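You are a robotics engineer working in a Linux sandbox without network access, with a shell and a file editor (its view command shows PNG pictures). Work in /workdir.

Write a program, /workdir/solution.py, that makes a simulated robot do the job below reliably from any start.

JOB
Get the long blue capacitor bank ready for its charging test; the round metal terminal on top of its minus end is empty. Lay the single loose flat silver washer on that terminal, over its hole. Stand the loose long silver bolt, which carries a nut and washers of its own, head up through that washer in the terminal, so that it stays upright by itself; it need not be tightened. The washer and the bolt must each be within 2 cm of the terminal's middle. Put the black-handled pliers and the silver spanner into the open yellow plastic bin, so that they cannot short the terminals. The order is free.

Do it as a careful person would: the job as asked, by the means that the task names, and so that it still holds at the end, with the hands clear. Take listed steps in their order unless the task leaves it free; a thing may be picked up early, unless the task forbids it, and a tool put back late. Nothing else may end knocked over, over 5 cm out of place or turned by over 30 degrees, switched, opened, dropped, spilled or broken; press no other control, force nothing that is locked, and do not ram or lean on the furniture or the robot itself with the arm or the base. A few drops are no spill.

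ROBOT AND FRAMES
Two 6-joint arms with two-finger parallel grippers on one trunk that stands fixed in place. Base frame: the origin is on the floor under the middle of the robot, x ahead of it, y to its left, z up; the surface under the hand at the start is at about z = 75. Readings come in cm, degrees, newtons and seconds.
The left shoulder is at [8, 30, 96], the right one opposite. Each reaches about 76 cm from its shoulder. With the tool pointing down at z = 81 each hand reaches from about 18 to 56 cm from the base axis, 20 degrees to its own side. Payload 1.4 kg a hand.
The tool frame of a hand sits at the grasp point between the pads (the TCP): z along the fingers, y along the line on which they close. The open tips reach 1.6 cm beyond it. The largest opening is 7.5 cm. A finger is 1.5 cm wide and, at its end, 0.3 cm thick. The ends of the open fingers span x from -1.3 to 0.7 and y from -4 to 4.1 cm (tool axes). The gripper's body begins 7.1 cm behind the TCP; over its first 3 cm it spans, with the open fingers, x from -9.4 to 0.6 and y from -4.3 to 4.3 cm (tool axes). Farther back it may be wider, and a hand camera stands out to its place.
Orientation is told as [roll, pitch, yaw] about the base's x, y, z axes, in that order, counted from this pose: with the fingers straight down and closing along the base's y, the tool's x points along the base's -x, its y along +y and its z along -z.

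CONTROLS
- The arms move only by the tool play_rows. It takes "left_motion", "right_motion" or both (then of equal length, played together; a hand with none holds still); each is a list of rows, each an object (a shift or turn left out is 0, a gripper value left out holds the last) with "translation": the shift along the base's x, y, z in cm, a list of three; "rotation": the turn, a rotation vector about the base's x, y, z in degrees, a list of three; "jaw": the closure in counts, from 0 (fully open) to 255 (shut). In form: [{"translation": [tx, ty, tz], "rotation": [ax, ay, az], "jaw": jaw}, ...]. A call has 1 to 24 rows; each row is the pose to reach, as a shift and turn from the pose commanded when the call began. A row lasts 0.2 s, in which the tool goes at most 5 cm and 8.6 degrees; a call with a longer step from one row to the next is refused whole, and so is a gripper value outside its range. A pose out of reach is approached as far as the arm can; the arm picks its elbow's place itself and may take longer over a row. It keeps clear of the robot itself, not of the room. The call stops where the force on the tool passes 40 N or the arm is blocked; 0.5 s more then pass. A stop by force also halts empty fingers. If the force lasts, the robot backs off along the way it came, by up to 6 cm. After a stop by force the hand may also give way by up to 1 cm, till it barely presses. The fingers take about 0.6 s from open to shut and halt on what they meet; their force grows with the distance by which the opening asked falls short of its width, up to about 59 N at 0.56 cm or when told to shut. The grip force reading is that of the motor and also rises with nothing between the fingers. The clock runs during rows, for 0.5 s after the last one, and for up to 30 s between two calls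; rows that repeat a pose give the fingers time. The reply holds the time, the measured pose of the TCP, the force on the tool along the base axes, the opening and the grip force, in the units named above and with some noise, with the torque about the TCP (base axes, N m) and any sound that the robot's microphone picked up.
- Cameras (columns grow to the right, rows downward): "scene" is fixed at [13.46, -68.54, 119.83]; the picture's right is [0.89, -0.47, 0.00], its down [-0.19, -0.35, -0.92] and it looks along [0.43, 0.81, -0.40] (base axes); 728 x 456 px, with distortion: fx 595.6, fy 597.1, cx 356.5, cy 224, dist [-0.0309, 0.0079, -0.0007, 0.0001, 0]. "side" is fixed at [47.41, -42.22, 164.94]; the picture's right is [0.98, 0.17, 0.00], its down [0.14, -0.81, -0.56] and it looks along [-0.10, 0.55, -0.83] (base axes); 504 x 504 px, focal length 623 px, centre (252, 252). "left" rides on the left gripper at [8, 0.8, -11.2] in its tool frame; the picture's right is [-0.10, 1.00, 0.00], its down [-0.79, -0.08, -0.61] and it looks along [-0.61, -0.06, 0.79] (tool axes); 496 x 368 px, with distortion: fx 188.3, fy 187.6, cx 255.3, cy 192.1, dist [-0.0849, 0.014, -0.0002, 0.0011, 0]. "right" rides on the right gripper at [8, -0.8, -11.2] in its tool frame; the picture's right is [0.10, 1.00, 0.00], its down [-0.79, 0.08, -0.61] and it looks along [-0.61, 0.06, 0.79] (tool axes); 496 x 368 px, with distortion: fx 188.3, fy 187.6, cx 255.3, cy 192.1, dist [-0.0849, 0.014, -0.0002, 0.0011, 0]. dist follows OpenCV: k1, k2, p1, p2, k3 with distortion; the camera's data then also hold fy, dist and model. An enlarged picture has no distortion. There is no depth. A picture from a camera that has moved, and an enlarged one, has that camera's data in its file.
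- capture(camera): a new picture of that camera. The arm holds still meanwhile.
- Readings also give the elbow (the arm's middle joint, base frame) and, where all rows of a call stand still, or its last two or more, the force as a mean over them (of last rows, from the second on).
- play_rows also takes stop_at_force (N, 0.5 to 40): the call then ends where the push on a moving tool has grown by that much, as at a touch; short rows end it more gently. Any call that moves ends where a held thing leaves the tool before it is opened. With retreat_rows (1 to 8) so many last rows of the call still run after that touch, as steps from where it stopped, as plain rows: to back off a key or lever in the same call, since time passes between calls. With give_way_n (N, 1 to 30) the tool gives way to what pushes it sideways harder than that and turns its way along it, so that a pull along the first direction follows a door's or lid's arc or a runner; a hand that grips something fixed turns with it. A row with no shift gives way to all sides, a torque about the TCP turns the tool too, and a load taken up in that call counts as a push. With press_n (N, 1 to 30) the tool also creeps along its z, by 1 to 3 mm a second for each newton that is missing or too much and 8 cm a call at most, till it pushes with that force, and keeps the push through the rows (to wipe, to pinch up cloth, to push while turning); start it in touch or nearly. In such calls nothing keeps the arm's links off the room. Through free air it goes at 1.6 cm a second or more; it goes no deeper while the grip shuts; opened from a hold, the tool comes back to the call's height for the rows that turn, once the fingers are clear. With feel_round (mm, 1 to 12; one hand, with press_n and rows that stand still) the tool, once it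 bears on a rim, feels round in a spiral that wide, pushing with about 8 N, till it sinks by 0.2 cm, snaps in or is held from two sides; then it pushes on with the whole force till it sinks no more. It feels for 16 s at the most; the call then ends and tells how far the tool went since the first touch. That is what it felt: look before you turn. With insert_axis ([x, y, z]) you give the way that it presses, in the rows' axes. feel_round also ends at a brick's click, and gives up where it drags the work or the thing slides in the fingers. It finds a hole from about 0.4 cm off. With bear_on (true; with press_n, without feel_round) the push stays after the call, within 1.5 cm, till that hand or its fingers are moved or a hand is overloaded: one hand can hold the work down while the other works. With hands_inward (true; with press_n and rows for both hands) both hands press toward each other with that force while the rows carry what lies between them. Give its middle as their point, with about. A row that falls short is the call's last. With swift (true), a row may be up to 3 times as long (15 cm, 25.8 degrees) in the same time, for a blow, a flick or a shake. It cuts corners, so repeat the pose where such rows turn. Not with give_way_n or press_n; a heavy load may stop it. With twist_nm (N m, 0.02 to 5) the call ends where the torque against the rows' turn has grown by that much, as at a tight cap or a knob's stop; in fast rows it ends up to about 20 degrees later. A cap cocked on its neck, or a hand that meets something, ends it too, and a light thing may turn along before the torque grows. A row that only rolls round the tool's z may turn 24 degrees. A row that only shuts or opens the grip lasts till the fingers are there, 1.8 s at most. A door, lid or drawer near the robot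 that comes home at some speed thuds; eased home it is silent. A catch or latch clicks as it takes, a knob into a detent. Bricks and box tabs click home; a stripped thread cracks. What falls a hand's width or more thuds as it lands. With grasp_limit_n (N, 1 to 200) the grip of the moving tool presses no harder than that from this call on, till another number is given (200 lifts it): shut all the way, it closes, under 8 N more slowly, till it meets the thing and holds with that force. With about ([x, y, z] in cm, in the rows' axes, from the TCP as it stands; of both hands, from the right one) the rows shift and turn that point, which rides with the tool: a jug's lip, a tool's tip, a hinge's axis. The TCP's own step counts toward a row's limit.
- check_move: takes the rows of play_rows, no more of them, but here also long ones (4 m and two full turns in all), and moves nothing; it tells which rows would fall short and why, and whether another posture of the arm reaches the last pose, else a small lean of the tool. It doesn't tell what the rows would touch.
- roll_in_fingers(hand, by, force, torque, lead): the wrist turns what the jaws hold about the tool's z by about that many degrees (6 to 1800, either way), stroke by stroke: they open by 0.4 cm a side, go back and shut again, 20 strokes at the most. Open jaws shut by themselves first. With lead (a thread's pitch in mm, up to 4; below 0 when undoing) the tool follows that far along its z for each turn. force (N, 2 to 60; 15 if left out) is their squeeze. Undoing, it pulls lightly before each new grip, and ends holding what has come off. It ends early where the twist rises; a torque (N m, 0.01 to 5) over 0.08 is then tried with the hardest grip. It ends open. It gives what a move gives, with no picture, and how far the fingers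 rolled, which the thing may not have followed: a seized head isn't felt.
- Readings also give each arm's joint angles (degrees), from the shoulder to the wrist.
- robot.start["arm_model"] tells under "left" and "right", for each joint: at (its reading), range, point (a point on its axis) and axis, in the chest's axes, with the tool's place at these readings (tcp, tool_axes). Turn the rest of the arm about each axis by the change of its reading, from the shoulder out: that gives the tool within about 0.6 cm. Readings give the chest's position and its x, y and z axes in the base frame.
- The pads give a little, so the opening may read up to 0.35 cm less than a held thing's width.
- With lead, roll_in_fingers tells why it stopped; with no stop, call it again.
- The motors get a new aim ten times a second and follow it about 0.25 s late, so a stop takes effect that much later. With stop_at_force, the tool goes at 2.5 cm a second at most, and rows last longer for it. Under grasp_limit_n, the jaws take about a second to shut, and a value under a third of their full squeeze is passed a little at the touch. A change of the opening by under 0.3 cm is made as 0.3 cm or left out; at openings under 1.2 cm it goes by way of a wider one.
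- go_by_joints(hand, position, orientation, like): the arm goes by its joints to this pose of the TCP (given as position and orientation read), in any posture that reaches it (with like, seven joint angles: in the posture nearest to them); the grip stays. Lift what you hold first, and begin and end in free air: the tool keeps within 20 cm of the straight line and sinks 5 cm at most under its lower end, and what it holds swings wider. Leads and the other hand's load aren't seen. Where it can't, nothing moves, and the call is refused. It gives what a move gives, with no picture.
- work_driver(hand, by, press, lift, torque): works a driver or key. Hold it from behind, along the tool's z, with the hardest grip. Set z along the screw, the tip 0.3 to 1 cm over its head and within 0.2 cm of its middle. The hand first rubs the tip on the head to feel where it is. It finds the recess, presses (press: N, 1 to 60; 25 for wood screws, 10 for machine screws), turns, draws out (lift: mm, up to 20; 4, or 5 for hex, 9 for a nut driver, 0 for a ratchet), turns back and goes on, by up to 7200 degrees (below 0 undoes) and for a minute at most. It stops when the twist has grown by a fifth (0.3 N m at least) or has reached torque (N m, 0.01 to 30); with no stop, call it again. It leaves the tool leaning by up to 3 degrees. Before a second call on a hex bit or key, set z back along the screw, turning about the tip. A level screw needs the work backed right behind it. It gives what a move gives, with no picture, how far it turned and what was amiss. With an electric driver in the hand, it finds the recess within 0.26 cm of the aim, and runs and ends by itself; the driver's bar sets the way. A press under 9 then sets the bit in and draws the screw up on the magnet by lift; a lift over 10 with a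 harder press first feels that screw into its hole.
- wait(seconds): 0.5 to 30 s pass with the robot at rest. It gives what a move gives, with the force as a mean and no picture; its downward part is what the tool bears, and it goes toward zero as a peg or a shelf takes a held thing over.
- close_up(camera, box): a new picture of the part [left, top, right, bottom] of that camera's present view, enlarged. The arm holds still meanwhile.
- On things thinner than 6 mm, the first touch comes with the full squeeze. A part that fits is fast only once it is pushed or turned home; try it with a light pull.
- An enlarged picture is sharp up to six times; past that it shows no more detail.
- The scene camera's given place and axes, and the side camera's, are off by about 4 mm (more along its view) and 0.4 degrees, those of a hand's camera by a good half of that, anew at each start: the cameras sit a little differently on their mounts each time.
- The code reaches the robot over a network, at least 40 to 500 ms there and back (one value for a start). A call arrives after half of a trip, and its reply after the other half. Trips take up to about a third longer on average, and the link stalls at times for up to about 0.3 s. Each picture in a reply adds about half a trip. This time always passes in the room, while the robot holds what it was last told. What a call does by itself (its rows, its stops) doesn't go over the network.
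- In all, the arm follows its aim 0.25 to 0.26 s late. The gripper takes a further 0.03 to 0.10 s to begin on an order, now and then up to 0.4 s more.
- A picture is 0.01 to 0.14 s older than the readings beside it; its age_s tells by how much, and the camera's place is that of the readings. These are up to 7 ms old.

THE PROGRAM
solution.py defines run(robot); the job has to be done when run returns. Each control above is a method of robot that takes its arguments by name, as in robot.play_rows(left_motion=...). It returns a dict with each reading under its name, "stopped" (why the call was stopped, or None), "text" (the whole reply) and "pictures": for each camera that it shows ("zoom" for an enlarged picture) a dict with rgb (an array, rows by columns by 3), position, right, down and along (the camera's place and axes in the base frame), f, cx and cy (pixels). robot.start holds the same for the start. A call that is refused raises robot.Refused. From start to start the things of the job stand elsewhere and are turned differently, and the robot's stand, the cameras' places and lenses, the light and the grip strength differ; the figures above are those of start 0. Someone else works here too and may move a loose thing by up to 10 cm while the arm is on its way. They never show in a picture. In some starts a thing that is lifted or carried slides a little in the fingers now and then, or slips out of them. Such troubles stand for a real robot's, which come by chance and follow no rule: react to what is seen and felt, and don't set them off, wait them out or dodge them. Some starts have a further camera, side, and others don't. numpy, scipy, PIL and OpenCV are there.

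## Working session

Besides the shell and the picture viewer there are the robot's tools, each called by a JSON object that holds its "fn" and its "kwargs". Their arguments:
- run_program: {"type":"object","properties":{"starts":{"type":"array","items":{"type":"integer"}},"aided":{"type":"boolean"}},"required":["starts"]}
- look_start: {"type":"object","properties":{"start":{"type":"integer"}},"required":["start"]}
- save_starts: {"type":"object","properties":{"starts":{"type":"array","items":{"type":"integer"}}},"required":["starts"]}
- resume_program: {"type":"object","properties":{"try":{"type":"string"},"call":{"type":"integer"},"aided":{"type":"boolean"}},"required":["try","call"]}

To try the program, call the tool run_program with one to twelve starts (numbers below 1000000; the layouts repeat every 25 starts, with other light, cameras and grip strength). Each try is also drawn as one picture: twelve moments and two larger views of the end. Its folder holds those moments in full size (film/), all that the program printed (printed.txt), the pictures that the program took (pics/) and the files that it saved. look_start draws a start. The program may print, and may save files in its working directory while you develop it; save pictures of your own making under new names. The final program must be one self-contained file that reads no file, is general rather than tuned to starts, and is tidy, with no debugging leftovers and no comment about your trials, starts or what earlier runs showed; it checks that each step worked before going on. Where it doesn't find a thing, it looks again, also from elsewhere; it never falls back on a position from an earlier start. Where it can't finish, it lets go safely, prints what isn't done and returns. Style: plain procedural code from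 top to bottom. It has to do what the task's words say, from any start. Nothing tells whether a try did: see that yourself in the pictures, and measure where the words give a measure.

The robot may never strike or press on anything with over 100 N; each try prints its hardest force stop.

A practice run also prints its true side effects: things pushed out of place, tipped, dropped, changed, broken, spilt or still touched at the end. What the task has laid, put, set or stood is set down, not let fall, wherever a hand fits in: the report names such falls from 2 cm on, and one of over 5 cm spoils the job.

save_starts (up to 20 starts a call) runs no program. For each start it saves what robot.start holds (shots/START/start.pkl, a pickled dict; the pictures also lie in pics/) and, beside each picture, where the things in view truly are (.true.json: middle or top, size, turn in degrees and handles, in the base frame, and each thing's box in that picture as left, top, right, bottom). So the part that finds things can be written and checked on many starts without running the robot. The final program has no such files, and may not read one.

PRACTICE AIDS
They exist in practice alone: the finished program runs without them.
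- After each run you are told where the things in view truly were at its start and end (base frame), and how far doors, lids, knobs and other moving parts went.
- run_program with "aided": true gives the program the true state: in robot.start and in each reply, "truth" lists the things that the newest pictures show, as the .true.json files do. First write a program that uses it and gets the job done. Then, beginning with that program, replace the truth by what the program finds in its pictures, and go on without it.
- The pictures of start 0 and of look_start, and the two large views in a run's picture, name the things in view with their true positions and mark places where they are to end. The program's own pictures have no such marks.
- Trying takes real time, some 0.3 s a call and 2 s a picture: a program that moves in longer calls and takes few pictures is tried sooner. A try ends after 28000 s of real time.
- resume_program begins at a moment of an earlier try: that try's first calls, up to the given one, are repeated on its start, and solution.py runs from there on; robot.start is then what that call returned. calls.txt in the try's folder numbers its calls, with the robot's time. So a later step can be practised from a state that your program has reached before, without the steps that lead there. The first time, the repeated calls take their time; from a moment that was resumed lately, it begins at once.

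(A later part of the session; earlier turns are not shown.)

```bash
cd /workdir; cat src/g_plan.py src/h_room.py src/i_see.py
```

```text
# ---------------------------------------------------------------- room to move

def spaced(*corners):
    """Points along a line through some corners, less than a centimetre apart."""
    return polyline(corners, np.int32(np.linalg.norm(np.diff(corners, axis=0), axis=1) / 0.9) + 1)


def rectangle(back, front, half_width, z):
    return spaced(*[(x, y * half_width, z) for x, y in ((back, -1), (front, -1), (front, 1), (back, 1), (back, -1))])


def hand_points(width):
    """Points on the edges of the gripper and its camera, all but the fingertips."""
    z, back, thick = FINGER[1:].T
    finger = spaced(*stacked(back, width / 2 + thick, z), *stacked(TIP[0], width / 2 + thick, z)[::-1])
    upright = spaced((-9.4, 4.3, -6.5), (-9.4, 4.3, -9.3), (-9.4, 3.0, -12.4), (-7.3, 3.0, -15.0))
    camera = [spaced((7.2, y, -12.5), (8.7, y, -11.0), (10.2, y, -12.5)) for y in (-1.9, 0.0, 1.9)]
    return np.vstack([*mirrored(finger, upright), rectangle(-9.4, 0.6, 4.3, -6.5), rectangle(-9.4, 0.6, 4.3, -9.3)[::2],
                      spaced((-1.4, 0, -12.7), (8.0, 0, -12.7)), *camera])


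def obstacles(room, without=None):
    """Boxes, as a pose with the low and the high corner, round the shoulders and the tall things on the bench."""
    boxes = [(values_pose(thing.values), *box) for thing in (room.shoulders, room.bank, room.bin, room.bolt)
             if thing is not without and thing.values is not None for box in thing.solids]
    return [(invert(pose), np.add(low, high) / 2, np.subtract(high, low) / 2) for pose, low, high in boxes]


def clearance(points, boxes):
    gaps = []
    for back, middle, half in boxes:
        beyond = np.abs(points @ back[1].T + (back[0] - middle)) - half
        gaps.append(np.sqrt((np.maximum(beyond, 0) ** 2).sum(-1).min(-1)))
    return np.min(gaps, axis=0)


def tightness(hand, pose, points, boxes):
    """About 1 where the points pass an obstacle by 1 cm or a joint is 4 degrees from its limit; less is better."""
    gaps = stacked(clearance(placed(pose, points), boxes), reach_margin(hand, pose) / 4)
    wrist = (rough_joints(hand, pose)[..., 4:] - hand.zeros[4:]) / [60, 200]
    return np.exp((1 - np.maximum(gaps, -2)) / 0.4).sum(-1) + (wrist ** 2).sum(-1)


def choose(cost, ranges):
    """The values with the least cost, by several random searches side by side, and that cost.

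    Each range is: lowest, highest, preferred value, and the departure from it that costs 1.
    """
    random = np.random.default_rng(0)
    low, high, preferred, slack = np.array(ranges, float).T
    count = 4 * np.count_nonzero(high > low)
    trials = random.uniform(low, high, (count, 60, len(low)))
    for spread in np.geomspace(0.25, 0.01, count // 2 + 4):
        costs = cost(np.vstack(trials).T).reshape(count, -1) + (((trials - preferred) / slack) ** 2).sum(2)
        best = trials[np.arange(count), costs.argmin(1)]
        steps = random.normal(size=(count, 16, len(low))) * (random.random((count, 16, len(low))) < 0.5)
        trials = np.clip(best[:, None] + spread * (high - low) * steps, low, high)
        trials[:, 0] = best
    values = best[costs.min(1).argmin()]
    return values, cost(values[:, None])[0]


def vantage(hand, room, spot, swing=0.0):
    """A pose high up from which the hand's camera has a free view of a spot."""
    def pose(values):
        rotation = attitude(bearing(spot - hand.pivots[0]) + values[0], values[1])
        along = rotation[..., 2]
        return spot + along * (max(CRUISE, spot[2] + 9) - spot[2]) / along[..., 2:], rotation

    def cost(values):
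        lens = compose(pose(values), hand.camera)[0]
        sight = np.linspace(spot + 0.5 * UP, lens, 40, axis=1)[:, 3:]
        return tightness(hand, pose(values), hand_points(FULL_OPENING), boxes) + 4 * (clearance(sight, boxes) < 0.6)

    boxes = obstacles(room)
    values, tight = choose(cost, [(-100, 100, swing, 40), (-15, 50, 0, 30)])
    if tight > 9:
        raise NoWay(f"the {hand.name} hand cannot look there")
    return pose(values)


def grip_pose(thing, values):
    """The tool's pose in a thing's frame, for a shift along the thing, a yaw, a pitch, a roll and a skew."""
    shift, yaw, pitch, roll, skew = values
    yaw = np.round(yaw / thing.symmetry) * thing.symmetry + skew
    behind = thing.behind * swung(yaw)[..., 0]
    return by_tip(stacked(shift, 0, thing.grip_height) - behind, attitude(yaw, pitch, roll))


def rest_pose(thing, values):
    """A thing's pose on its target, for the place of its middle, the gap under it, a yaw, a pitch and a roll."""
    x, y, gap, yaw, pitch, roll = values
    lengthwise = np.round(yaw / 180) * 180
    rotation = swung(lengthwise + (yaw - lengthwise) * thing.slant / 90, pitch, roll)
    middle = rotation @ thing.middle
    position = stacked(x - middle[..., 0], y - middle[..., 1],
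                       thing.target.floor + gap - (rotation[..., 2, :] @ thing.hull.T).min(-1))
    return compose(values_pose(thing.target.values), (position, rotation))


def rest_tightness(hand, room, thing, grip, values):
    """How tight it is where a thing is set down and on the way there, and how far it has left to sink."""
    rest, boxes = rest_pose(thing, values), obstacles(room, thing)
    pose = compose(rest, grip)
    points, load = hand_points(thing.opening), placed(invert(grip), thing.hull)
    points = np.concatenate([np.broadcast_to(points, load.shape[:-2] + points.shape), load], axis=-2)
    sink = placed(rest, [thing.middle])[..., 0, 2] - thing.middle[2] + thing.hull[:, 2].min() - thing.target.values[2]
    later = turned(pose, rest[0], -thing.stroke) if thing.stroke else raised(hand, pose, 9)
    return (((sink - thing.target.floor) / 1.3) ** 4 + tightness(hand, pose, points, boxes)
            + 0.3 * sum(tightness(hand, other, points, boxes) for other in (raised(hand, pose, 4), later)))


def plan_grip(hand, room, thing):
    """The grip with which there is room both to take a thing and to set it down.

    Also gives its skew: the fingers turn the thing by that much as they shut.
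    """
    def cost(values):
        pose = compose(values_pose(thing.values), grip_pose(thing, values[:5]))
        return (tightness(hand, pose, points, obstacles(room, thing))
                + rest_tightness(hand, room, thing, grip_pose(thing, (*values[:4], 0)), values[5:]))

    points = np.vstack([hand_points(thing.opening), spaced(hand.camera[0], TIP)[:-3]])
    values, tight = choose(cost, thing.grips + thing.rests)
    if tight > 10:
        raise NoWay(f"there is no room to take the {thing.name}")
    return grip_pose(thing, values[:5]), values[4]


def plan_rest(hand, room, thing):
    """The tool's pose for setting the held thing down."""
    values, tight = choose(lambda values: rest_tightness(hand, room, thing, thing.grip, values), thing.rests)
    if tight > 12:
        raise NoWay(f"there is no room to set the {thing.name} down")
    return compose(rest_pose(thing, values), thing.grip)


# ---------------------------------------------------------------- what is known of the things

def make_thing(name, outline, hull, **known):
    """The hull is a set of points round the thing, in its own frame."""
    low, high = hull.min(0), hull.max(0)
    usual = dict(middle=(low + high) / 2, height=-low[2], radius=np.linalg.norm(high - low) / 2 + 1.0,
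                 values=None, grip=None, lean=0.0, slant=90, stroke=0)
    return SimpleNamespace(name=name, outline=outline, hull=hull, **(usual | known))


def block_points(back, front, half_width, low, high):
    return np.vstack([rectangle(back, front, half_width, z) for z in (low, high)])


def make_room():
    """Grips and rests are the ranges that choose() may use; see grip_pose() and rest_pose()."""
    fixed, any_yaw, upright = (0, 0, 0, 1), (-210, 210, 0, 9999), ((0, 0, 0, 1),) * 2
    room = SimpleNamespace(views=[])
    room.shoulders = SimpleNamespace(values=np.zeros(7), solids=[((0, y - 8, 70), (17, y + 8, 102)) for y in (-30, 30)])
    room.bank = SimpleNamespace(values=None, solids=[((-18.7, -3.1, 0), (18.7, 3.1, 13.4)), ((-18.3, -1.5, 0), (-15.3, 1.5, 19))])
    room.bin = make_thing(
        "bin", bin_outline, block_points(-11.5, 11.5, 7.2, 0, 12.3), clear=0.3, twist=3, floor=0.3,
        solids=[((-11.6, -7.3, 0), (-10.1, 7.3, 12.3)),
                ((11.1, -7.3, 0), (11.6, 7.3, 6.9)), ((-11.6, 6.8, 0), (11.6, 7.3, 12.3)), ((-11.6, -7.3, 0), (11.6, -6.8, 12.3)),
                ((11.1, 5.9, 0), (11.6, 7.3, 12.3)), ((11.1, -7.3, 0), (11.6, -5.9, 12.3))])
    room.terminal = make_thing(
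        "terminal", terminal_outline, block_points(-1.1, 1.1, 1.1, -0.8, 0), clear=0.4, twist=0,
        floor=0.0)
    room.spanner = make_thing(
        "spanner", spanner_outline, block_points(-8.7, 8.7, 1.5, -0.4, 0.4), clear=0.32, twist=6,
        headings=range(0, 360, 4), target=room.bin, symmetry=180, grip_height=0.05, behind=0.0, press=1.5, tolerance=(0.2, 0.2),
        slant=25, opening=3.2, width=(0.8, 2.4), force=200,
        grips=[(-4, 4, 0, 3), any_yaw, (0, 38, 8, 30), (-8, 8, 0, 6), (-10, 10, 0, 10)],
        rests=[(-2, 2, 0, 5), (-4.5, 4.5, 3.5, 3), (0, 1, 0, 0.5), any_yaw, (-9, 9, 0, 5), (-14, 14, 0, 20)])
    room.pliers = make_thing(
        "pliers", pliers_outline, np.vstack([block_points(-11.5, -4, 3.2, -0.6, 0.6), block_points(-4, 5, 1.3, -0.5, 0.5)]),
        clear=0.32, twist=6,
        headings=range(0, 360, 4), target=room.bin, symmetry=180, grip_height=-0.15, behind=0.0, press=1.0, tolerance=(0.2, 0.2),
        slant=25, opening=4.0, width=(1.8, 3.2), force=200,
        grips=[(-1.6, -1.6, -1.6, 1), any_yaw, (0, 38, 8, 30), (-8, 8, 0, 8), (-14, 14, 0, 14)],
        rests=[(-2, 2, 0, 5), (-2.5, 2.5, -1.5, 3), (0, 1.6, 0, 1.5), any_yaw, (-12, 12, 0, 9), (-8, 8, 0, 8)])
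    room.washer = make_thing(
        "washer", washer_outline, block_points(-1.2, 1.2, 1.2, -WASHER_HEIGHT, 0), clear=0.36, twist=0,
        headings=[0], target=room.terminal, symmetry=1, grip_height=0.2, behind=0.25, press=2.2, tolerance=(0.06, 0.12),
        opening=3.3, width=(2.1, 2.6), force=12,
        grips=[fixed, any_yaw, (10, 38, 10, 15), fixed, fixed], rests=[*upright, fixed, any_yaw, *upright])
    room.bolt = make_thing(
        "bolt", bolt_outline, block_points(-1.35, 1.35, 1.35, 0, 6.8), clear=0.38, twist=0, lean=0.03,
        headings=[0], target=room.terminal, symmetry=1, grip_height=5.1, behind=0.4, press=0.0, tolerance=(0.06, 0.12),
        stroke=60, turned=0, opening=3.2, width=(1.3, 2.1), force=200, solids=[((-1.35, -1.35, 0), (1.35, 1.35, 6.8))],
        grips=[fixed, any_yaw, (10, 35, 10, 15), fixed, fixed], rests=[*upright, fixed, any_yaw, *upright])
    return room


# ---------------------------------------------------------------- finding things

def middle_of(thing, values):
    return placed(values_pose(values), [thing.middle])[0]


def spread(thing, slack, tilt=0.0, rise=0.3):
    """How far each of a thing's values may be off, when its place may be off by the slack."""
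    tilt = max(tilt, thing.lean)
    return [slack, slack, min(slack, rise), tilt, tilt, slack * thing.twist, 3.0 * (thing.outline is pliers_outline)]


def measure(hand, thing, values, slack, tilt=0.0, rise=0.3, doubt=1.0):
    """Takes a close picture and fits a thing there. Gives its values, or None if too little of it shows."""
    view = look(hand, middle_of(thing, values), thing.radius + 2 * slack)
    starts = [np.r_[values[:6], face] for face in (0, 1)] if thing.outline is spanner_outline else [values]
    fits = [fit_outline([view], thing.outline, start, spread(thing, slack, tilt, rise)) for start in starts]
    values, share = max(fits, key=lambda fit: fit[1])
    return values if share > thing.clear * doubt else None


def follow(hand, thing, slack, **limits):
    """Measures a thing again, near where it was."""
    values = measure(hand, thing, thing.values, slack, doubt=0.6 + 0.6 * slack, **limits)
    if values is None:
        raise Failed(f"the {thing.name} is no longer where it was")
    thing.values = values


def guesses(hand, room, thing):
    """Places where a thing may be, the likeliest first. When they run out, the hand looks round for more."""
    if thing.values is not None:
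        yield thing.values
        if thing.target is room.terminal:
            yield np.r_[room.terminal.values[:3] + thing.height * UP, 0, 0, 0, 0]
    yield from search(room.views, thing)[:2]
    hint = (room.terminal if thing.values is None else thing).values[:2]
    spots = [np.array([x, y]) for x in (34, 52) for y in range(-32, 49, 16) if y * hand.side > -20]
    for spot in [hint] + sorted(spots, key=lambda spot: np.linalg.norm(spot - hint)):
        views, spot = [], np.r_[spot, BENCH + thing.height]
        for swing in (-30, 30):
            with suppress(NoWay):
                travel(hand, vantage(hand, room, spot, swing))
                views.append(look(hand, spot, 13 + thing.radius))
        if views:
            yield from search(views, thing)[:2]


def find(hand, room, thing):
    """Makes sure where a thing is, with a close picture from above."""
    for guess in guesses(hand, room, thing):
        with suppress(NoWay):
            travel(hand, vantage(hand, room, middle_of(thing, guess)))
            values = measure(hand, thing, guess, 0.5)
            if values is not None:
                thing.values = values
                return
    raise NoWay(f"the {hand.name} camera does not find the {thing.name}")


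def find_terminal(hand, room, bank):
    """Looks at the bank's ends, the nearer one first, for the terminal that is empty."""
    ends = [np.r_[bank[:5], bank[5] + flip, 0] for flip in (0, 180)]
    tops = [placed(values_pose(end), [TERMINAL])[0] for end in ends]
    if room.terminal.values is not None and min(np.linalg.norm(tops - room.terminal.values[:3], axis=1)) < 2.5:
        return
    for end, top in sorted(zip(ends, tops), key=lambda pair: np.linalg.norm(pair[1])):
        room.bank.values = end
        for swing in (0, 40):
            travel(hand, vantage(hand, room, top, swing))
            room.terminal.values = measure(hand, room.terminal, np.r_[top, 0, 0, 0, 0], 0.7)
            if room.terminal.values is not None:
                end[:2] += room.terminal.values[:2] - top[:2]
                return
    raise Failed("no empty terminal is to be seen")


def find_hole(hand, room):
    """Measures the washer on the terminal, and the hole through it. Gives the level way from one to the other."""
    washer, terminal = room.washer, room.terminal
    view = look(hand, washer.values[:3], 2.8)
    values, share = fit_outline([view], seat_outline, np.r_[washer.values[:3], 0, 0], [0.4, 0.4, 0.3, 0.12, 0.12])
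    if share < 0.3:
        raise Failed("the washer is not to be seen on the terminal")
    way = np.r_[values[3:], 0]
    washer.values = np.r_[values[:3], 0, 0, 0, 0]
    terminal.values[:3] = values[:3] + way - WASHER_HEIGHT * UP
    return way


def map_room(hands, room):
    """Looks over the bench with both hands, and places the bank and the bin by their colours."""
    for hand in hands:
        park(hand)
    views = [view for hand in hands for view in survey(hand, 2 * (room.bank.values is not None))]
    if min(calibrate(hands, views)) < 100:
        raise Failed("the pictures are too poor to measure with")
    (bank_score, bank), (bin_score, box) = footprint(views, blue, (37.4, 6.2, 13.6)), footprint(views, yellow, (23, 14.5, 12.3))
    if bank_score < 0.15 or bin_score < 0.3:
        raise Failed("the bank or the bin is not to be seen")
    nearest = sorted(views, key=lambda view: np.linalg.norm(view.position - box[:3]))[:8]
    fits = [fit_outline(nearest, bin_outline, np.r_[box[:5], box[5] + flip, 0], spread(room.bin, 1.0)) for flip in (0, 180)]
    room.bin.values = max(fits, key=lambda fit: fit[1])[0]
    if room.bolt.values is None:
        room.bolt.values = search(views, room.bolt)[0]
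    hand = min(hands, key=lambda hand: np.linalg.norm(hand.pivots[0] - bank[:3]))
    find_terminal(hand, room, bank)
    park(hand)
    room.views = views
```

```bash
cd /workdir; cat src/j_steps.py; cat dev/g1.py dev/h.py dev/dbg.py mk.sh
```

```text
# ---------------------------------------------------------------- taking and letting go

def check_grip(hand, thing):
    """Makes sure that a thing is in the fingers, and measures how it sits there."""
    come_to_rest(hand)
    if not thing.width[0] < opening(hand) < thing.width[1]:
        raise Slipped(f"the {thing.name} is not in the fingers")
    tool = tool_pose(hand)
    thing.values = pose_values(compose(tool, invert(thing.grip)), thing.values[6])
    for slack, tilt in ((0.06, 0.04), (0.15, 0.12)):
        values = measure(hand, thing, thing.values, slack * thing.radius, tilt, doubt=0.9)
        if values is not None:
            thing.values, thing.grip = values, compose(invert(values_pose(values)), tool)
            return
    raise Slipped(f"the {thing.name} has shifted in the fingers")


def grasp(hand, room, thing):
    """Shuts the fingers on a thing that has been found. Flat things are taken with the tips pressed on the bench."""
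    thing.grip, skew = plan_grip(hand, room, thing)
    set_jaw(hand, thing.opening)
    travel(hand, raised(hand, compose(values_pose(thing.values), thing.grip), 5))
    for slack, rise, tries in ((0.4, 1.8, 2), (0.15, 0, 6), (0.1, 0, 6)):
        follow(hand, thing, slack)
        pose = compose(values_pose(thing.values), thing.grip)
        settle(hand, lifted(pose, rise), tries=tries, tolerance=thing.tolerance)
    move(hand, lifted(pose, -thing.press * (1 if thing.values[2] < BENCH + 3 else 0.25)), step=0.3)
    if thing.force > 20:
        set_jaw(hand, thing.width[1], 5)
    set_jaw(hand, 0, 5)
    set_jaw(hand, 0, thing.force)
    thing.taken_at, thing.lay_at = tool_pose(hand), thing.values.copy()
    thing.values[5] += 0.7 * skew
    thing.grip = compose(invert(values_pose(thing.values)), thing.taken_at)
    check_grip(hand, thing)


def lift(hand, thing):
    hand.load = thing
    move(hand, *climb(hand, thing.taken_at, thing.taken_at[0][2] + 3)[1:], step=0.7)
    check_grip(hand, thing)


def hover(hand, room, thing, rise):
    """Holds a thing above its target, and a little beyond it, so that the camera sees both."""
    position, rotation = plan_rest(hand, room, thing)
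    beyond = 1.5 * heading(bearing(-rotation[:, 0]))
    travel(hand, raised(hand, (position + beyond, rotation), rise), step=2.5)
    check_grip(hand, thing)


def let_go(hand):
    """Opens the fingers a little and takes the hand straight up."""
    set_jaw(hand, min(opening(hand) + 1.6, FULL_OPENING))
    hand.load = None
    pose = tool_pose(hand)
    path = climb(hand, pose, max(CRUISE, pose[0][2] + 3))
    move(hand, *path[1:3], step=1.0)
    move(hand, *path[3:])


def withdraw(hand):
    """After a failure: puts back what the hand still holds, and gets the hand out of the way."""
    thing = hand.load
    if thing and opening(hand) > 0.4:
        thing.values = thing.lay_at
        with suppress(Failed):
            if np.linalg.norm(tool_pose(hand)[0] - thing.taken_at[0]) > 5:
                travel(hand, raised(hand, thing.taken_at, 3), step=2.5)
            settle(hand, thing.taken_at)
    elif thing:
        thing.values = np.r_[compose(tool_pose(hand), invert(thing.grip))[0][:2], BENCH + thing.height, 0, 0, thing.values[5:]]
    for action in (let_go, park):
        with suppress(Failed):
            action(hand)


# ---------------------------------------------------------------- the steps of the job

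def in_bin(room, tool):
    x, y, z = placed(invert(values_pose(room.bin.values)), [middle_of(tool, tool.values)])[0]
    return abs(x) < 8 and abs(y) < 6.5 and z < 5


def stow(hand, room, tool):
    find(hand, room, tool)
    if in_bin(room, tool):
        return
    grasp(hand, room, tool)
    lift(hand, tool)
    hover(hand, room, tool, 15)
    follow(hand, room.bin, 0.4)
    pose = plan_rest(hand, room, tool)
    path = climb(hand, pose, pose[0][2] + 14)[::-1]
    settle(hand, path[0], tolerance=(0.25, 0.5), tries=2)
    move(hand, *path[1:], lifted(pose, -0.3), step=1.0)
    tool.values = pose_values(compose(tool_pose(hand), invert(tool.grip)), tool.values[6])
    tool.values[2:5] = room.bin.values[2] + room.bin.floor + tool.height, 0, 0
    let_go(hand)
    find(hand, room, tool)
    if not in_bin(room, tool):
        raise Failed(f"the {tool.name} is not in the bin")


def off_terminal(room, thing):
    """How far a thing's foot is from the mouth of the terminal's hole: sideways and upward."""
    offset = thing.values[:3] - thing.height * UP - room.terminal.values[:3]
    return np.hypot(*offset[:2]), offset[2]


def lower_onto_terminal(hand, thing, pose, gap, press):
    settle(hand, lifted(pose, gap), invert(thing.grip)[0])
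    move(hand, lifted(pose, -press), step=0.2)


def lay_washer(hand, room, washer):
    find(hand, room, washer)
    if off_terminal(room, washer)[0] < 1 and np.linalg.norm(find_hole(hand, room)) < 0.2:
        return
    grasp(hand, room, washer)
    lift(hand, washer)
    hover(hand, room, washer, 2.4)
    follow(hand, room.terminal, 0.4)
    pose, above, way = plan_rest(hand, room, washer), aimed_pose(hand), 0
    for _ in range(4):
        pose = pose[0] + way, pose[1]
        lower_onto_terminal(hand, washer, pose, 0.4, 0.3)
        washer.values[:3] = compose(tool_pose(hand), invert(washer.grip))[0]
        way = find_hole(hand, room)
        if np.linalg.norm(way) < 0.1:
            break
    hand.load = None
    set_jaw(hand, washer.opening + 0.6)
    move(hand, lifted(pose, 1.5), above, step=0.7)
    if np.linalg.norm(find_hole(hand, room)) > 0.3:
        raise Failed("the washer is not over the hole")


def stroke(hand, bolt, pose, centre):
    """Presses lightly on the held bolt and turns it clockwise."""
    pressed = [lifted(turned(pose, centre, -angle), -0.5) for angle in range(0, bolt.stroke + 1, 15)]
    move(hand, *pressed, turned(pose, centre, -bolt.stroke), step=2.0)


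def thread_holds(hand, bolt):
    """Turns the held bolt where it stands. A light pull then tells whether its thread has caught."""
    hand.load = None
    stroke(hand, bolt, tool_pose(hand), bolt.values[:3])
    before = tool_pose(hand)
    move(hand, raised(hand, before, 1.8), step=1.1)
    if tool_pose(hand)[0][2] - before[0][2] > 0.5:
        hand.load = bolt
        return False
    move(hand, before, step=1.1)
    check_grip(hand, bolt)
    return True


def start_thread(hand, room, bolt, aside):
    """Sets the held bolt through the washer, with its aim put aside by so much, and tells whether it has caught."""
    hover(hand, room, bolt, 2.4)
    find_hole(hand, room)
    position, rotation = plan_rest(hand, room, bolt)
    lower_onto_terminal(hand, bolt, (position + rotation[:, :2] @ aside, rotation), WASHER_HEIGHT + 0.3, 0.1)
    check_grip(hand, bolt)
    return thread_holds(hand, bolt)


def screw_in(hand, bolt):
    """Turns the bolt on by a turn and a half, stroke by stroke."""
    centre = bolt.values[:3]
    pose = turned(tool_pose(hand), centre, bolt.stroke)
    while bolt.turned < 540:
        set_jaw(hand, bolt.opening)
        move(hand, *(turned(pose, centre, -angle) for angle in range(bolt.stroke - 15, -1, -15)), step=2.0)
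        settle(hand, pose, tolerance=(0.12, 0.15), tries=3)
        if set_jaw(hand, 0, 25) < bolt.width[0]:
            raise Failed("the bolt's head is not in the fingers")
        stroke(hand, bolt, pose, centre)
        bolt.turned += bolt.stroke


def stand_bolt(hand, room, bolt):
    find(hand, room, bolt)
    grasp(hand, room, bolt)
    if off_terminal(room, bolt)[0] > 1 or not thread_holds(hand, bolt):
        lift(hand, bolt)
        bolt.turned = 0
        if not any(start_thread(hand, room, bolt, aside) for aside in ((0, 0), (0.2, 0), (-0.2, 0), (0, 0.2), (0, -0.2))):
            raise Failed("the bolt's thread does not catch")
    screw_in(hand, bolt)
    let_go(hand)
    follow(hand, bolt, 0.3)
    sideways, upward = off_terminal(room, bolt)
    if sideways > 1.2 or upward > 0.8 or np.hypot(*bolt.values[3:5]) > 0.1:
        raise Failed("the bolt does not stand in the terminal")


def persist(step, thing, hands, room):
    """Tries a step till it has worked. Where the first hand finds no way, the other one takes over."""
    hand, other = hands
    for _ in range(7):
        try:
            if not room.views:
                map_room(hands, room)
            step(hand, room, thing)
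            park(hand)
            return True
        except Failed as trouble:
            print(f"Setback with the {thing.name}: {trouble}.")
            withdraw(hand)
            if isinstance(trouble, NoWay):
                hand, other = other, hand
            if not isinstance(trouble, Slipped):
                room.views = []
    return False


def go(robot):
    hands,room=prepare(robot);L,R=hands;ck('mapped',hands,room)
    for tool in(room.spanner,room.pliers):
        persist(stow,tool,(R,L),room);ck(tool.name,hands,room)
    if persist(lay_washer,room.washer,(L,R),room):
        ck('washer',hands,room);persist(stand_bolt,room.bolt,(L,R),room)
def run(robot):
    robot=Counted(robot);ROBOT[0]=robot
    try:go(robot)
    finally:save(robot)
ROBOT=[None]
NAMES=dict(washer='washer',bolt='minus terminal bolt',pliers='pliers',spanner='spanner',bin='parts bin',terminal='supercapacitor bank')
_measure=measure
def measure(hand,thing,values,*a,**k):
    TAG[0]=thing.name;n=len(LOG);out=_measure(hand,thing,values,*a,**k);f=max(LOG[-1].fits,key=lambda f:f[2])
    t=truth(ROBOT[0],NAMES[thing.name])
    print(' ',CALLS[0],thing.name,'ok  ' if out is not None else 'MISS','%.2f'%f[2],f[1],'d',(f[1]-values)[[0,1,2,5]],'w',opening(hand),'tip',placed(tool_pose(hand),[TIP])[0],*((t['centre'],t['yaw'],t['tilt']) if t else()))
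    TAG[0]='';return out
_choose=choose
def choose(cost,ranges):
    out=_choose(cost,ranges)
    if len(ranges)>2:print('  plan',np.round(out[0],1),'%.1f'%out[1])
    return out
_survey=survey
def survey(hand,rise):
    TAG[0]='survey';out=_survey(hand,rise);TAG[0]='';return out
_calibrate=calibrate
def calibrate(hands,views):
    out=_calibrate(hands,views);print('matches',out);return out
_settle=settle
def settle(hand,pose,*a,**k):
    n=CALLS[0];out=_settle(hand,pose,*a,**k);print('     settle',CALLS[0]-n,out);return out
def prepare(robot):
    hands=[make_hand(robot,n) for n in('left','right')]
    room=make_room();map_room(hands,room);print('bank',room.bank.values,'bin',room.bin.values)
    return hands,room
def ck(name,hands,room):
    r=SimpleNamespace(**vars(room));r.views=[SimpleNamespace(**{**vars(v),'hand':v.hand.name}) for v in room.views]
    checkpoint(name,hands,views=r.views,things={k:(t.values,getattr(t,'grip',None)) for k,t in vars(room).items() if k not in('views','shoulders')})
def rs(robot,path):
    hands,st=restore(robot,path);room=make_room()
    for k,(v,g) in st['things'].items():getattr(room,k).values=None if v is None else np.r_[v,0][:7];getattr(room,k).grip=g
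    for h in hands:h.load=h.load and getattr(room,h.load)
    for v in st['views']:v.hand=hands[v.hand=='right']
    room.views=st['views'];return hands,room
_find_hole=find_hole
def find_hole(hand,room):
    TAG[0]='seat';t=truth(ROBOT[0],'washer')
    try:return _find_hole(hand,room)
    finally:
        f=LOG[-1].fits[-1];t=truth(ROBOT[0],'washer');print(' ',CALLS[0],'seat %.2f'%f[2],f[1],t and t['centre']);TAG[0]=''
_holds=thread_holds
def thread_holds(hand,bolt):
    T=ROOM[0].terminal.values[:3];r=tool_pose(hand)[1];F=np.c_[heading(bearing(r[:,0])),heading(bearing(r[:,1])),UP];a=(bolt.values[:3]-T)@F
    out=_holds(hand,bolt);print('HOLDS',out,a,(bolt.values[:3]-T)@F);return out
ROOM=[None];_room=make_room
def make_room():ROOM[0]=_room();return ROOM[0]
import pickle,os
_print=print
def print(*a):
    with open('log.txt','a') as f:_print(*a,file=f)
    if a and str(a[0]).startswith(('FAILED','Not','Setback')):_print(*a)
LOG=[];TAG=[''];CALLS=[0];FITS=[]
_look=look
def look(hand,target=None,radius=0.0,tag=None):
    v=_look(hand,target,radius);v.tag=tag or TAG[0];v.target=target;v.fits=[];v.call=CALLS[0];v.truth=TRUTH[0];LOG.append(v);return v
_fit=fit_outline
def fit_outline(views,outline,start,spread,masked=True):
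    x,q=_fit(views,outline,start,spread,masked)
    for v in views:
        if hasattr(v,'fits'):v.fits.append((outline.__name__,x,q,project(v,outline(x,v).mean(1))))
    return x,q
TRUTH=[None];CAP=[850]
class Counted:
    def __init__(s,r):s.r=r;s.start=r.start;s.Refused=r.Refused
    def __getattr__(s,k):
        f=getattr(s.r,k)
        def g(**a):
            CALLS[0]+=1
            if CALLS[0]>CAP[0]:raise RuntimeError('call cap')
            o=f(**a)
            if o.get('truth'):TRUTH[0]=o['truth']
            if o.get('stopped') or 'hear' in o.get('text','') :print('   call',CALLS[0],k,'stopped:',o.get('stopped'))
            return o
        return g
def truth(robot,name):
    for t in (TRUTH[0] or [])+robot.start.get('truth',[]):
        if t['name']==name:return t
def bare(h):return SimpleNamespace(**{k:(getattr(x,'name',x) if k=='load' else x) for k,x in vars(h).items() if k not in('robot','reading')})
def save(robot,**extra):
    out=[]
    for v in LOG:
        d=dict(vars(v));h=d.pop('hand');d['hand']=bare(h) if h else None
        out.append(SimpleNamespace(**d))
    pickle.dump(dict(views=out,truth=robot.start.get('truth'),**extra),open('log.pkl','wb'))
def checkpoint(name,hands,**state):
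    print('checkpoint',name,'call',CALLS[0]);pickle.dump(([bare(h) for h in hands],state,CALLS[0]),open(name+'.pkl','wb'))
def restore(robot,path):
    hands,state,CALLS[0]=pickle.load(open(path,'rb'))
    r=robot.wait(seconds=.5)
    for h in hands:h.robot=robot;h.reading=r
    return hands,state
np.set_printoptions(precision=2,suppress=True,linewidth=200)
#!/bin/bash
cd /workdir; cat src/[a-y]_*.py dev/dbg.py dev/h.py dev/$1.py > solution.py
```

```bash
cd /workdir; ls runs | tail -12; sed -n 1,80p runs/031_start4/log.txt | cut -c1-220
```

```text
028_start0
028_start1
028_start3
028_start6
029_start6
030_start6
031_start1
031_start3
031_start4
031_start5
031_start7
031_start8
matches [719, 677]
  86 terminal ok   0.71 [45.98  8.41 89.18  0.    0.    0.    0.  ] d [ 0.14 -0.45 -0.12  0.  ] w 7.49 tip [43.27 10.3  99.45] [43.5, 24.9, 82.1] -82.0 0
bank [ 43.64  25.05  75.     0.     0.   278.     0.  ] bin [ 52.79 -21.99  74.44   0.     0.   179.01   0.  ]
checkpoint mapped call 88
  91 spanner ok   0.46 [ 34.18 -19.74  75.59   0.     0.    73.23   0.  ] d [ 0.18  0.26  0.19 -2.77] w 7.49 tip [ 32.12 -20.79  99.41] [34.3, -20.0, 75.4] 75.0 1
  plan [ -0.3 -15.    6.2  -2.    2.7   0.4   2.1   0.  179.5   0.3  -8.5] 0.5
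  96 spanner ok   0.46 [ 33.94 -19.79  75.42   0.     0.    74.69   0.  ] d [-0.24 -0.05 -0.16  1.46] w 3.15 tip [ 34.44 -20.    81.03] [34.3, -20.0, 75.4] 75.0 1
     settle 1 [0.05 0.13 0.09]
  99 spanner ok   0.38 [ 34.02 -19.84  75.35   0.     0.    74.58   0.  ] d [ 0.08 -0.05 -0.08 -0.12] w 3.15 tip [ 33.79 -20.17  77.18] [34.3, -20.0, 75.4] 75.0 1
     settle 1 [ 0.06  0.07 -0.  ]
  102 spanner ok   0.34 [ 34.01 -19.84  75.35   0.     0.    74.71   0.  ] d [-0.   -0.    0.    0.13] w 3.15 tip [ 33.88 -20.19  75.4 ] [34.3, -20.0, 75.4] 75.0 1
     settle 1 [0.04 0.07 0.01]
  110 spanner ok   0.36 [ 33.09 -19.75  75.44  -0.02   0.03  77.67   0.  ] d [-0.92  0.1   0.09  1.05] w 1.25 tip [ 33.16 -20.06  75.01] [33.3, -19.8, 75.4] 78.0 1
  114 spanner ok   0.32 [ 33.11 -19.74  78.38   0.05   0.02  76.92   0.  ] d [ 0.09 -0.05  0.07 -0.8 ] w 1.25 tip [ 33.07 -20.02  77.88] [33.2, -19.8, 78.1] 78.0 1
  plan [   0.5    1.9    0.  -184.     0.1   -7.2] 0.2
   call 115 play_rows stopped: stopped in row 4 (right hand): the held thing left the tool; the commanded pose is now the measured one
Setback with the spanner: the right arm stopped: stopped in row 4 (right hand): the held thing left the tool; the commanded pose is now the measured one.
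  123 spanner ok   0.45 [ 32.44 -19.69  75.63   0.     0.    68.58   1.  ] d [-0.57  0.15  0.23 -8.33] w 7.49 tip [ 31.28 -20.49  99.51] [32.6, -19.9, 75.2] 70.0 0
  plan [  -0.1   50.8    7.8   -0.8    0.7    0.6    1.8    0.  -182.1    0.    -7. ] 0.3
  128 spanner ok   0.50 [ 32.26 -19.7   75.23   0.     0.    69.23   0.  ] d [-0.19 -0.01 -0.4   0.65] w 3.19 tip [ 32.58 -19.79  81.12] [32.6, -19.9, 75.2] 70.0 0
     settle 1 [-0.04  0.03  0.01]
  131 spanner ok   0.49 [ 32.28 -19.77  75.41   0.     0.    69.19   0.  ] d [ 0.03 -0.07  0.18 -0.04] w 3.19 tip [ 32.28 -19.8   77.07] [32.6, -19.9, 75.2] 70.0 0
     settle 2 [-0.08 -0.03 -0.06]
  135 spanner ok   0.42 [ 32.35 -19.79  75.4    0.     0.    69.06   0.  ] d [ 0.07 -0.03 -0.01 -0.13] w 3.19 tip [ 32.33 -19.8   75.51] [32.6, -19.9, 75.2] 70.0 0
     settle 1 [ 0.04 -0.01  0.01]
  143 spanner ok   0.43 [ 31.58 -19.63  75.29  -0.     0.    70.58   0.  ] d [-0.77  0.16 -0.11  1.03] w 1.25 tip [ 31.72 -19.64  75.01] [31.8, -19.6, 75.2] 71.0 1
   call 144 play_rows stopped: stopped in row 7 (right hand): the held thing left the tool; the commanded pose is now the measured one
Setback with the spanner: the right arm stopped: stopped in row 7 (right hand): the held thing left the tool; the commanded pose is now the measured one.
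  152 spanner MISS 0.14 [ 31.03 -19.91  75.19   0.     0.    81.28   1.  ] d [-0.45 -0.35 -0.21 10.7 ] w 7.49 tip [ 29.69 -20.34  99.34] [22.3, -16.5, 0.4] -91.0 1
  155 spanner MISS 0.08 [ 31.43 -20.04  75.29   0.     0.    77.75   1.  ] d [-2.57 -0.04 -0.11  1.75] w 7.49 tip [ 32.02 -20.62  99.31] [22.3, -16.5, 0.4] -91.0 1
  158 spanner MISS 0.10 [ 31.44 -21.3   75.31   0.     0.   255.12   0.  ] d [-2.23  0.7  -0.09 -0.88] w 7.49 tip [ 32.23 -22.38  99.17] [22.3, -16.5, 0.4] -91.0 1
  167 spanner MISS 0.20 [35.44  1.16 75.46  0.    0.   74.67  1.  ] d [ 0.11 -0.01  0.06 -1.33] w 7.49 tip [32.5  -2.01 99.45] [22.3, -16.5, 0.4] -91.0 1
  170 spanner MISS 0.26 [ 44.73 -50.5   75.4    0.     0.   174.36   0.  ] d [ 1.56 -0.67  0.   -1.64] w 7.49 tip [ 39.37 -48.05  99.63] [22.3, -16.5, 0.4] -91.0 1
  179 spanner MISS 0.25 [ 44.61 -50.54  75.58   0.     0.   174.5    0.  ] d [ 1.11 -0.71  0.18 -1.5 ] w 7.49 tip [ 39.73 -47.79  99.53] [22.3, -16.5, 0.4] -91.0 1
  182 spanner MISS 0.23 [ 48.04 -43.1   74.96   0.     0.     8.85   0.  ] d [ 0.37 -0.76 -0.44  0.85] w 7.49 tip [ 43.31 -41.16  99.61] [22.3, -16.5, 0.4] -91.0 1
  191 spanner MISS 0.22 [30.36  4.62 75.11  0.    0.   89.83  1.  ] d [-0.14  0.46 -0.29  1.83] w 7.49 tip [28.16  0.97 99.52] [22.3, -16.5, 0.4] -91.0 1
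  194 spanner ok   0.32 [ 41.8  -20.47  75.41   0.     0.    89.31   0.  ] d [-0.04 -0.3   0.01  1.31] w 7.49 tip [ 35.83 -21.53  99.39] [22.3, -16.5, 0.4] -91.0 1
  plan [  0.4  31.4  30.8  -0.1  -2.    0.5   1.8   0.1 169.    0.3  -6.2] 9.5
  199 spanner MISS 0.07 [ 40.49 -20.33  75.4    0.     0.    88.6    1.  ] d [-1.3   0.14 -0.01 -0.7 ] w 3.23 tip [ 42.07 -20.12  80.92] [22.3, -16.5, 0.4] -91.0 1
Setback with the spanner: the spanner is no longer where it was.
matches [723, 825]
  289 spanner MISS 0.32 [ 41.82 -20.43  75.37   0.     0.    89.73   0.  ] d [ 0.03  0.04 -0.04  0.42] w 7.49 tip [ 35.87 -21.78  99.21] [22.3, -16.5, 0.4] -91.0 1
  292 spanner MISS 0.21 [19.39 60.24 75.27  0.    0.   99.63  1.  ] d [ 1.06  0.4  -0.13  3.63] w 7.49 tip [27.27 27.34 99.74] [22.3, -16.5, 0.4] -91.0 1
  301 spanner MISS 0.17 [ 48.95   7.71  75.67   0.     0.   224.02   0.  ] d [ 0.62  0.71  0.27 -3.98] w 7.49 tip [41.21  0.83 99.75] [22.3, -16.5, 0.4] -91.0 1
  304 spanner MISS 0.25 [ 64.63   8.39  75.17   0.     0.   171.16   0.  ] d [ 0.63  0.39 -0.23 -0.84] w 7.49 tip [50.41 -0.63 99.82] [22.3, -16.5, 0.4] -91.0 1
  314 spanner MISS 0.22 [ 47.96 -43.41  74.97   0.     0.     8.77   0.  ] d [ 0.29 -0.74 -0.43  0.77] w 7.49 tip [ 43.29 -41.36  99.35] [22.3, -16.5, 0.4] -91.0 1
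  317 spanner MISS 0.22 [ 31.62   5.57  75.34   0.     0.   270.28   0.  ] d [-0.05  0.4  -0.06  2.28] w 7.49 tip [28.9   1.4  99.26] [22.3, -16.5, 0.4] -91.0 1
  326 spanner MISS 0.26 [ 52.1  -14.48  75.04   0.     0.   180.49   0.  ] d [-0.4  -0.98 -0.36  0.49] w 7.49 tip [ 46.05 -13.93  99.22] [22.3, -16.5, 0.4] -91.0 1
  330 spanner MISS 0.25 [ 64.67   8.8   75.04   0.     0.   171.33   0.  ] d [ 0.51  0.63 -0.36 -0.67] w 7.49 tip [50.58 -0.64 99.66] [22.3, -16.5, 0.4] -91.0 1
  339 spanner ok   0.32 [ 41.75 -20.46  75.53   0.     0.    89.63   0.  ] d [-0.08 -0.13  0.13  1.63] w 7.49 tip [ 35.73 -21.59  99.27] [22.3, -16.5, 0.4] -91.0 1
  plan [   0.8 -113.2   19.3    8.    10.     0.5    1.1    0.   -10.9   -0.4    8.8] 6.5
  344 spanner MISS 0.24 [ 41.87 -20.93  75.18   0.     0.    88.73   0.  ] d [ 0.11 -0.47 -0.35 -0.9 ] w 3.23 tip [ 41.84 -19.61  81.  ] [22.3, -16.5, 0.4] -91.0 1
Setback with the spanner: the spanner is no longer where it was.
matches [691, 814]
  437 spanner MISS 0.31 [ 42.82 -19.52  75.57   0.     0.    90.     0.  ] d [1.06 0.94 0.04 0.37] w 7.49 tip [ 37.02 -21.61  99.17] [22.3, -16.5, 0.4] -91.0 1
  440 spanner MISS 0.27 [ 44.85 -50.73  75.53   0.     0.   174.71   1.  ] d [ 0.68 -0.73  0.13 -5.29] w 7.49 tip [ 40.02 -47.94  99.53] [22.3, -16.5, 0.4] -91.0 1
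  444 spanner MISS 0.29 [21.46 48.42 75.74  0.    0.   97.02  1.  ] d [ 0.8  -0.58  0.34  5.02] w 7.49 tip [24.05 24.44 99.68] [22.3, -16.5, 0.4] -91.0 1
  453 spanner MISS 0.20 [ 30.26 -26.78  75.43   0.     0.    90.84   1.  ] d [-0.24  0.22  0.03 -1.16] w 7.49 tip [ 29.   -27.    99.22] [22.3, -16.5, 0.4] -91.0 1
  456 spanner MISS 0.10 [ 50.91  10.12  75.89   0.     0.   232.62   0.  ] d [0.41 0.62 0.49 0.62] w 7.49 tip [47.06 -3.64 99.46] [22.3, -16.5, 0.4] -91.0 1
  465 spanner MISS 0.20 [35.56  1.31 75.26  0.    0.   74.8   1.  ] d [ 0.06  0.31 -0.14 -1.2 ] w 7.49 tip [32.43 -2.22 99.36] [22.3, -16.5, 0.4] -91.0 1
  468 spanner MISS 0.23 [ 48.28 -43.27  74.82   0.     0.     6.67   1.  ] d [ 1.95 -0.6  -0.58 -1.33] w 7.49 tip [ 42.1  -41.24  99.08] [22.3, -16.5, 0.4] -91.0 1
  477 spanner MISS 0.25 [ 31.7  -11.29  75.79   0.     0.    88.16   0.  ] d [-0.47  0.71  0.39  0.16] w 7.49 tip [ 30.47 -13.14  99.3 ] [22.3, -16.5, 0.4] -91.0 1
  480 spanner MISS 0.15 [ 50.57  14.72  75.71   0.     0.   248.58   1.  ] d [ 0.07  1.22  0.31 -7.42] w 7.49 tip [48.17 -3.24 99.56] [22.3, -16.5, 0.4] -91.0 1
  489 spanner MISS 0.21 [30.36  4.35 75.46  0.    0.   89.9   1.  ] d [0.03 0.35 0.06 1.9 ] w 7.49 tip [27.91  0.62 99.45] [22.3, -16.5, 0.4] -91.0 1
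  492 spanner MISS 0.28 [ 42.04 -20.32  74.93   0.     0.    88.86   0.  ] d [ 0.21  0.02 -0.47  0.86] w 7.49 tip [ 36.6  -21.68  99.21] [22.3, -16.5, 0.4] -91.0 1
  501 spanner MISS 0.14 [49.97 14.2  76.01  0.    0.   67.15  0.  ] d [-0.53  0.87  0.61 -8.85] w 7.49 tip [48.33 -3.72 99.71] [22.3, -16.5, 0.4] -91.0 1
  504 spanner MISS 0.15 [ 50.23  15.49  75.31   0.     0.   245.14   1.  ] d [ -0.6    0.66  -0.09 -10.86] w 7.49 tip [48.22 -2.27 99.75] [22.3, -16.5, 0.4] -91.0 1
  513 spanner MISS 0.24 [ 64.71   8.37  75.29   0.     0.   171.31   1.  ] d [ 0.55 -0.13 -0.11 -0.69] w 7.49 tip [50.39 -0.33 99.65] [22.3, -16.5, 0.4] -91.0 1
  516 spanner MISS 0.25 [ 31.65 -11.25  75.78   0.     0.    88.14   0.  ] d [-0.18 -0.08  0.38  0.14] w 7.49 tip [ 30.05 -12.44  99.22] [22.3, -16.5, 0.4] -91.0 1
  525 spanner MISS 0.08 [ 29.74  36.54  75.34   0.     0.   105.57   0.  ] d [ 2.24  0.71 -0.06  1.57] w 7.49 tip [23.71 20.01 99.98] [22.3, -16.5, 0.4] -91.0 1
  528 spanner MISS 0.03 [27.11 39.84 75.17  0.    0.   99.55  0.  ] d [ 0.78 -0.99 -0.23 -4.45] w 7.49 tip [23.97 22.07 99.93] [22.3, -16.5, 0.4] -91.0 1
  537 spanner MISS 0.21 [31.76  8.26 75.32  0.    0.   90.41  0.  ] d [ 1.43  0.59 -0.08  2.41] w 7.49 tip [27.61  3.57 99.53] [22.3, -16.5, 0.4] -91.0 1
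  540 spanner MISS 0.22 [ 31.83  -1.82  75.62   0.     0.   271.42   1.  ] d [1.67 0.68 0.22 3.42] w 7.49 tip [28.11 -4.64 99.16] [22.3, -16.5, 0.4] -91.0 1
  549 spanner MISS 0.12 [30.92 40.43 75.47  0.    0.   99.52  1.  ] d [ 2.59  0.1   0.07 -8.48] w 7.49 tip [24.76 21.85 98.74] [22.3, -16.5, 0.4] -91.0 1
  552 spanner MISS 0.06 [ 28.8   43.92  75.1    0.     0.   115.36   0.  ] d [ 1.47  0.25 -0.3   7.36] w 7.49 tip [24.74 23.25 99.6 ] [22.3, -16.5, 0.4] -91.0 1
Setback with the spanner: the right camera does not find the spanner.
matches [693, 850]
  643 spanner MISS 0.24 [ 41.71 -20.43  75.89   0.     0.    89.49   1.  ] d [-0.04  0.04  0.35 -0.13] w 7.49 tip [ 34.06 -10.31  99.54] [22.3, -16.5, 0.4] -91.0 1
  646 spanner MISS 0.20 [ 39.23  -4.06  75.1    0.     0.   273.32   0.  ] d [-0.1  -0.06 -0.3  -2.68] w 7.49 tip [35.28 -0.14 98.75] [22.3, -16.5, 0.4] -91.0 1
  649 spanner MISS 0.16 [35.49  0.9  75.32  0.    0.   77.8   1.  ] d [-0.01 -0.27 -0.08  1.8 ] w 7.49 tip [32.37  3.84 98.97] [22.3, -16.5, 0.4] -91.0 1
```

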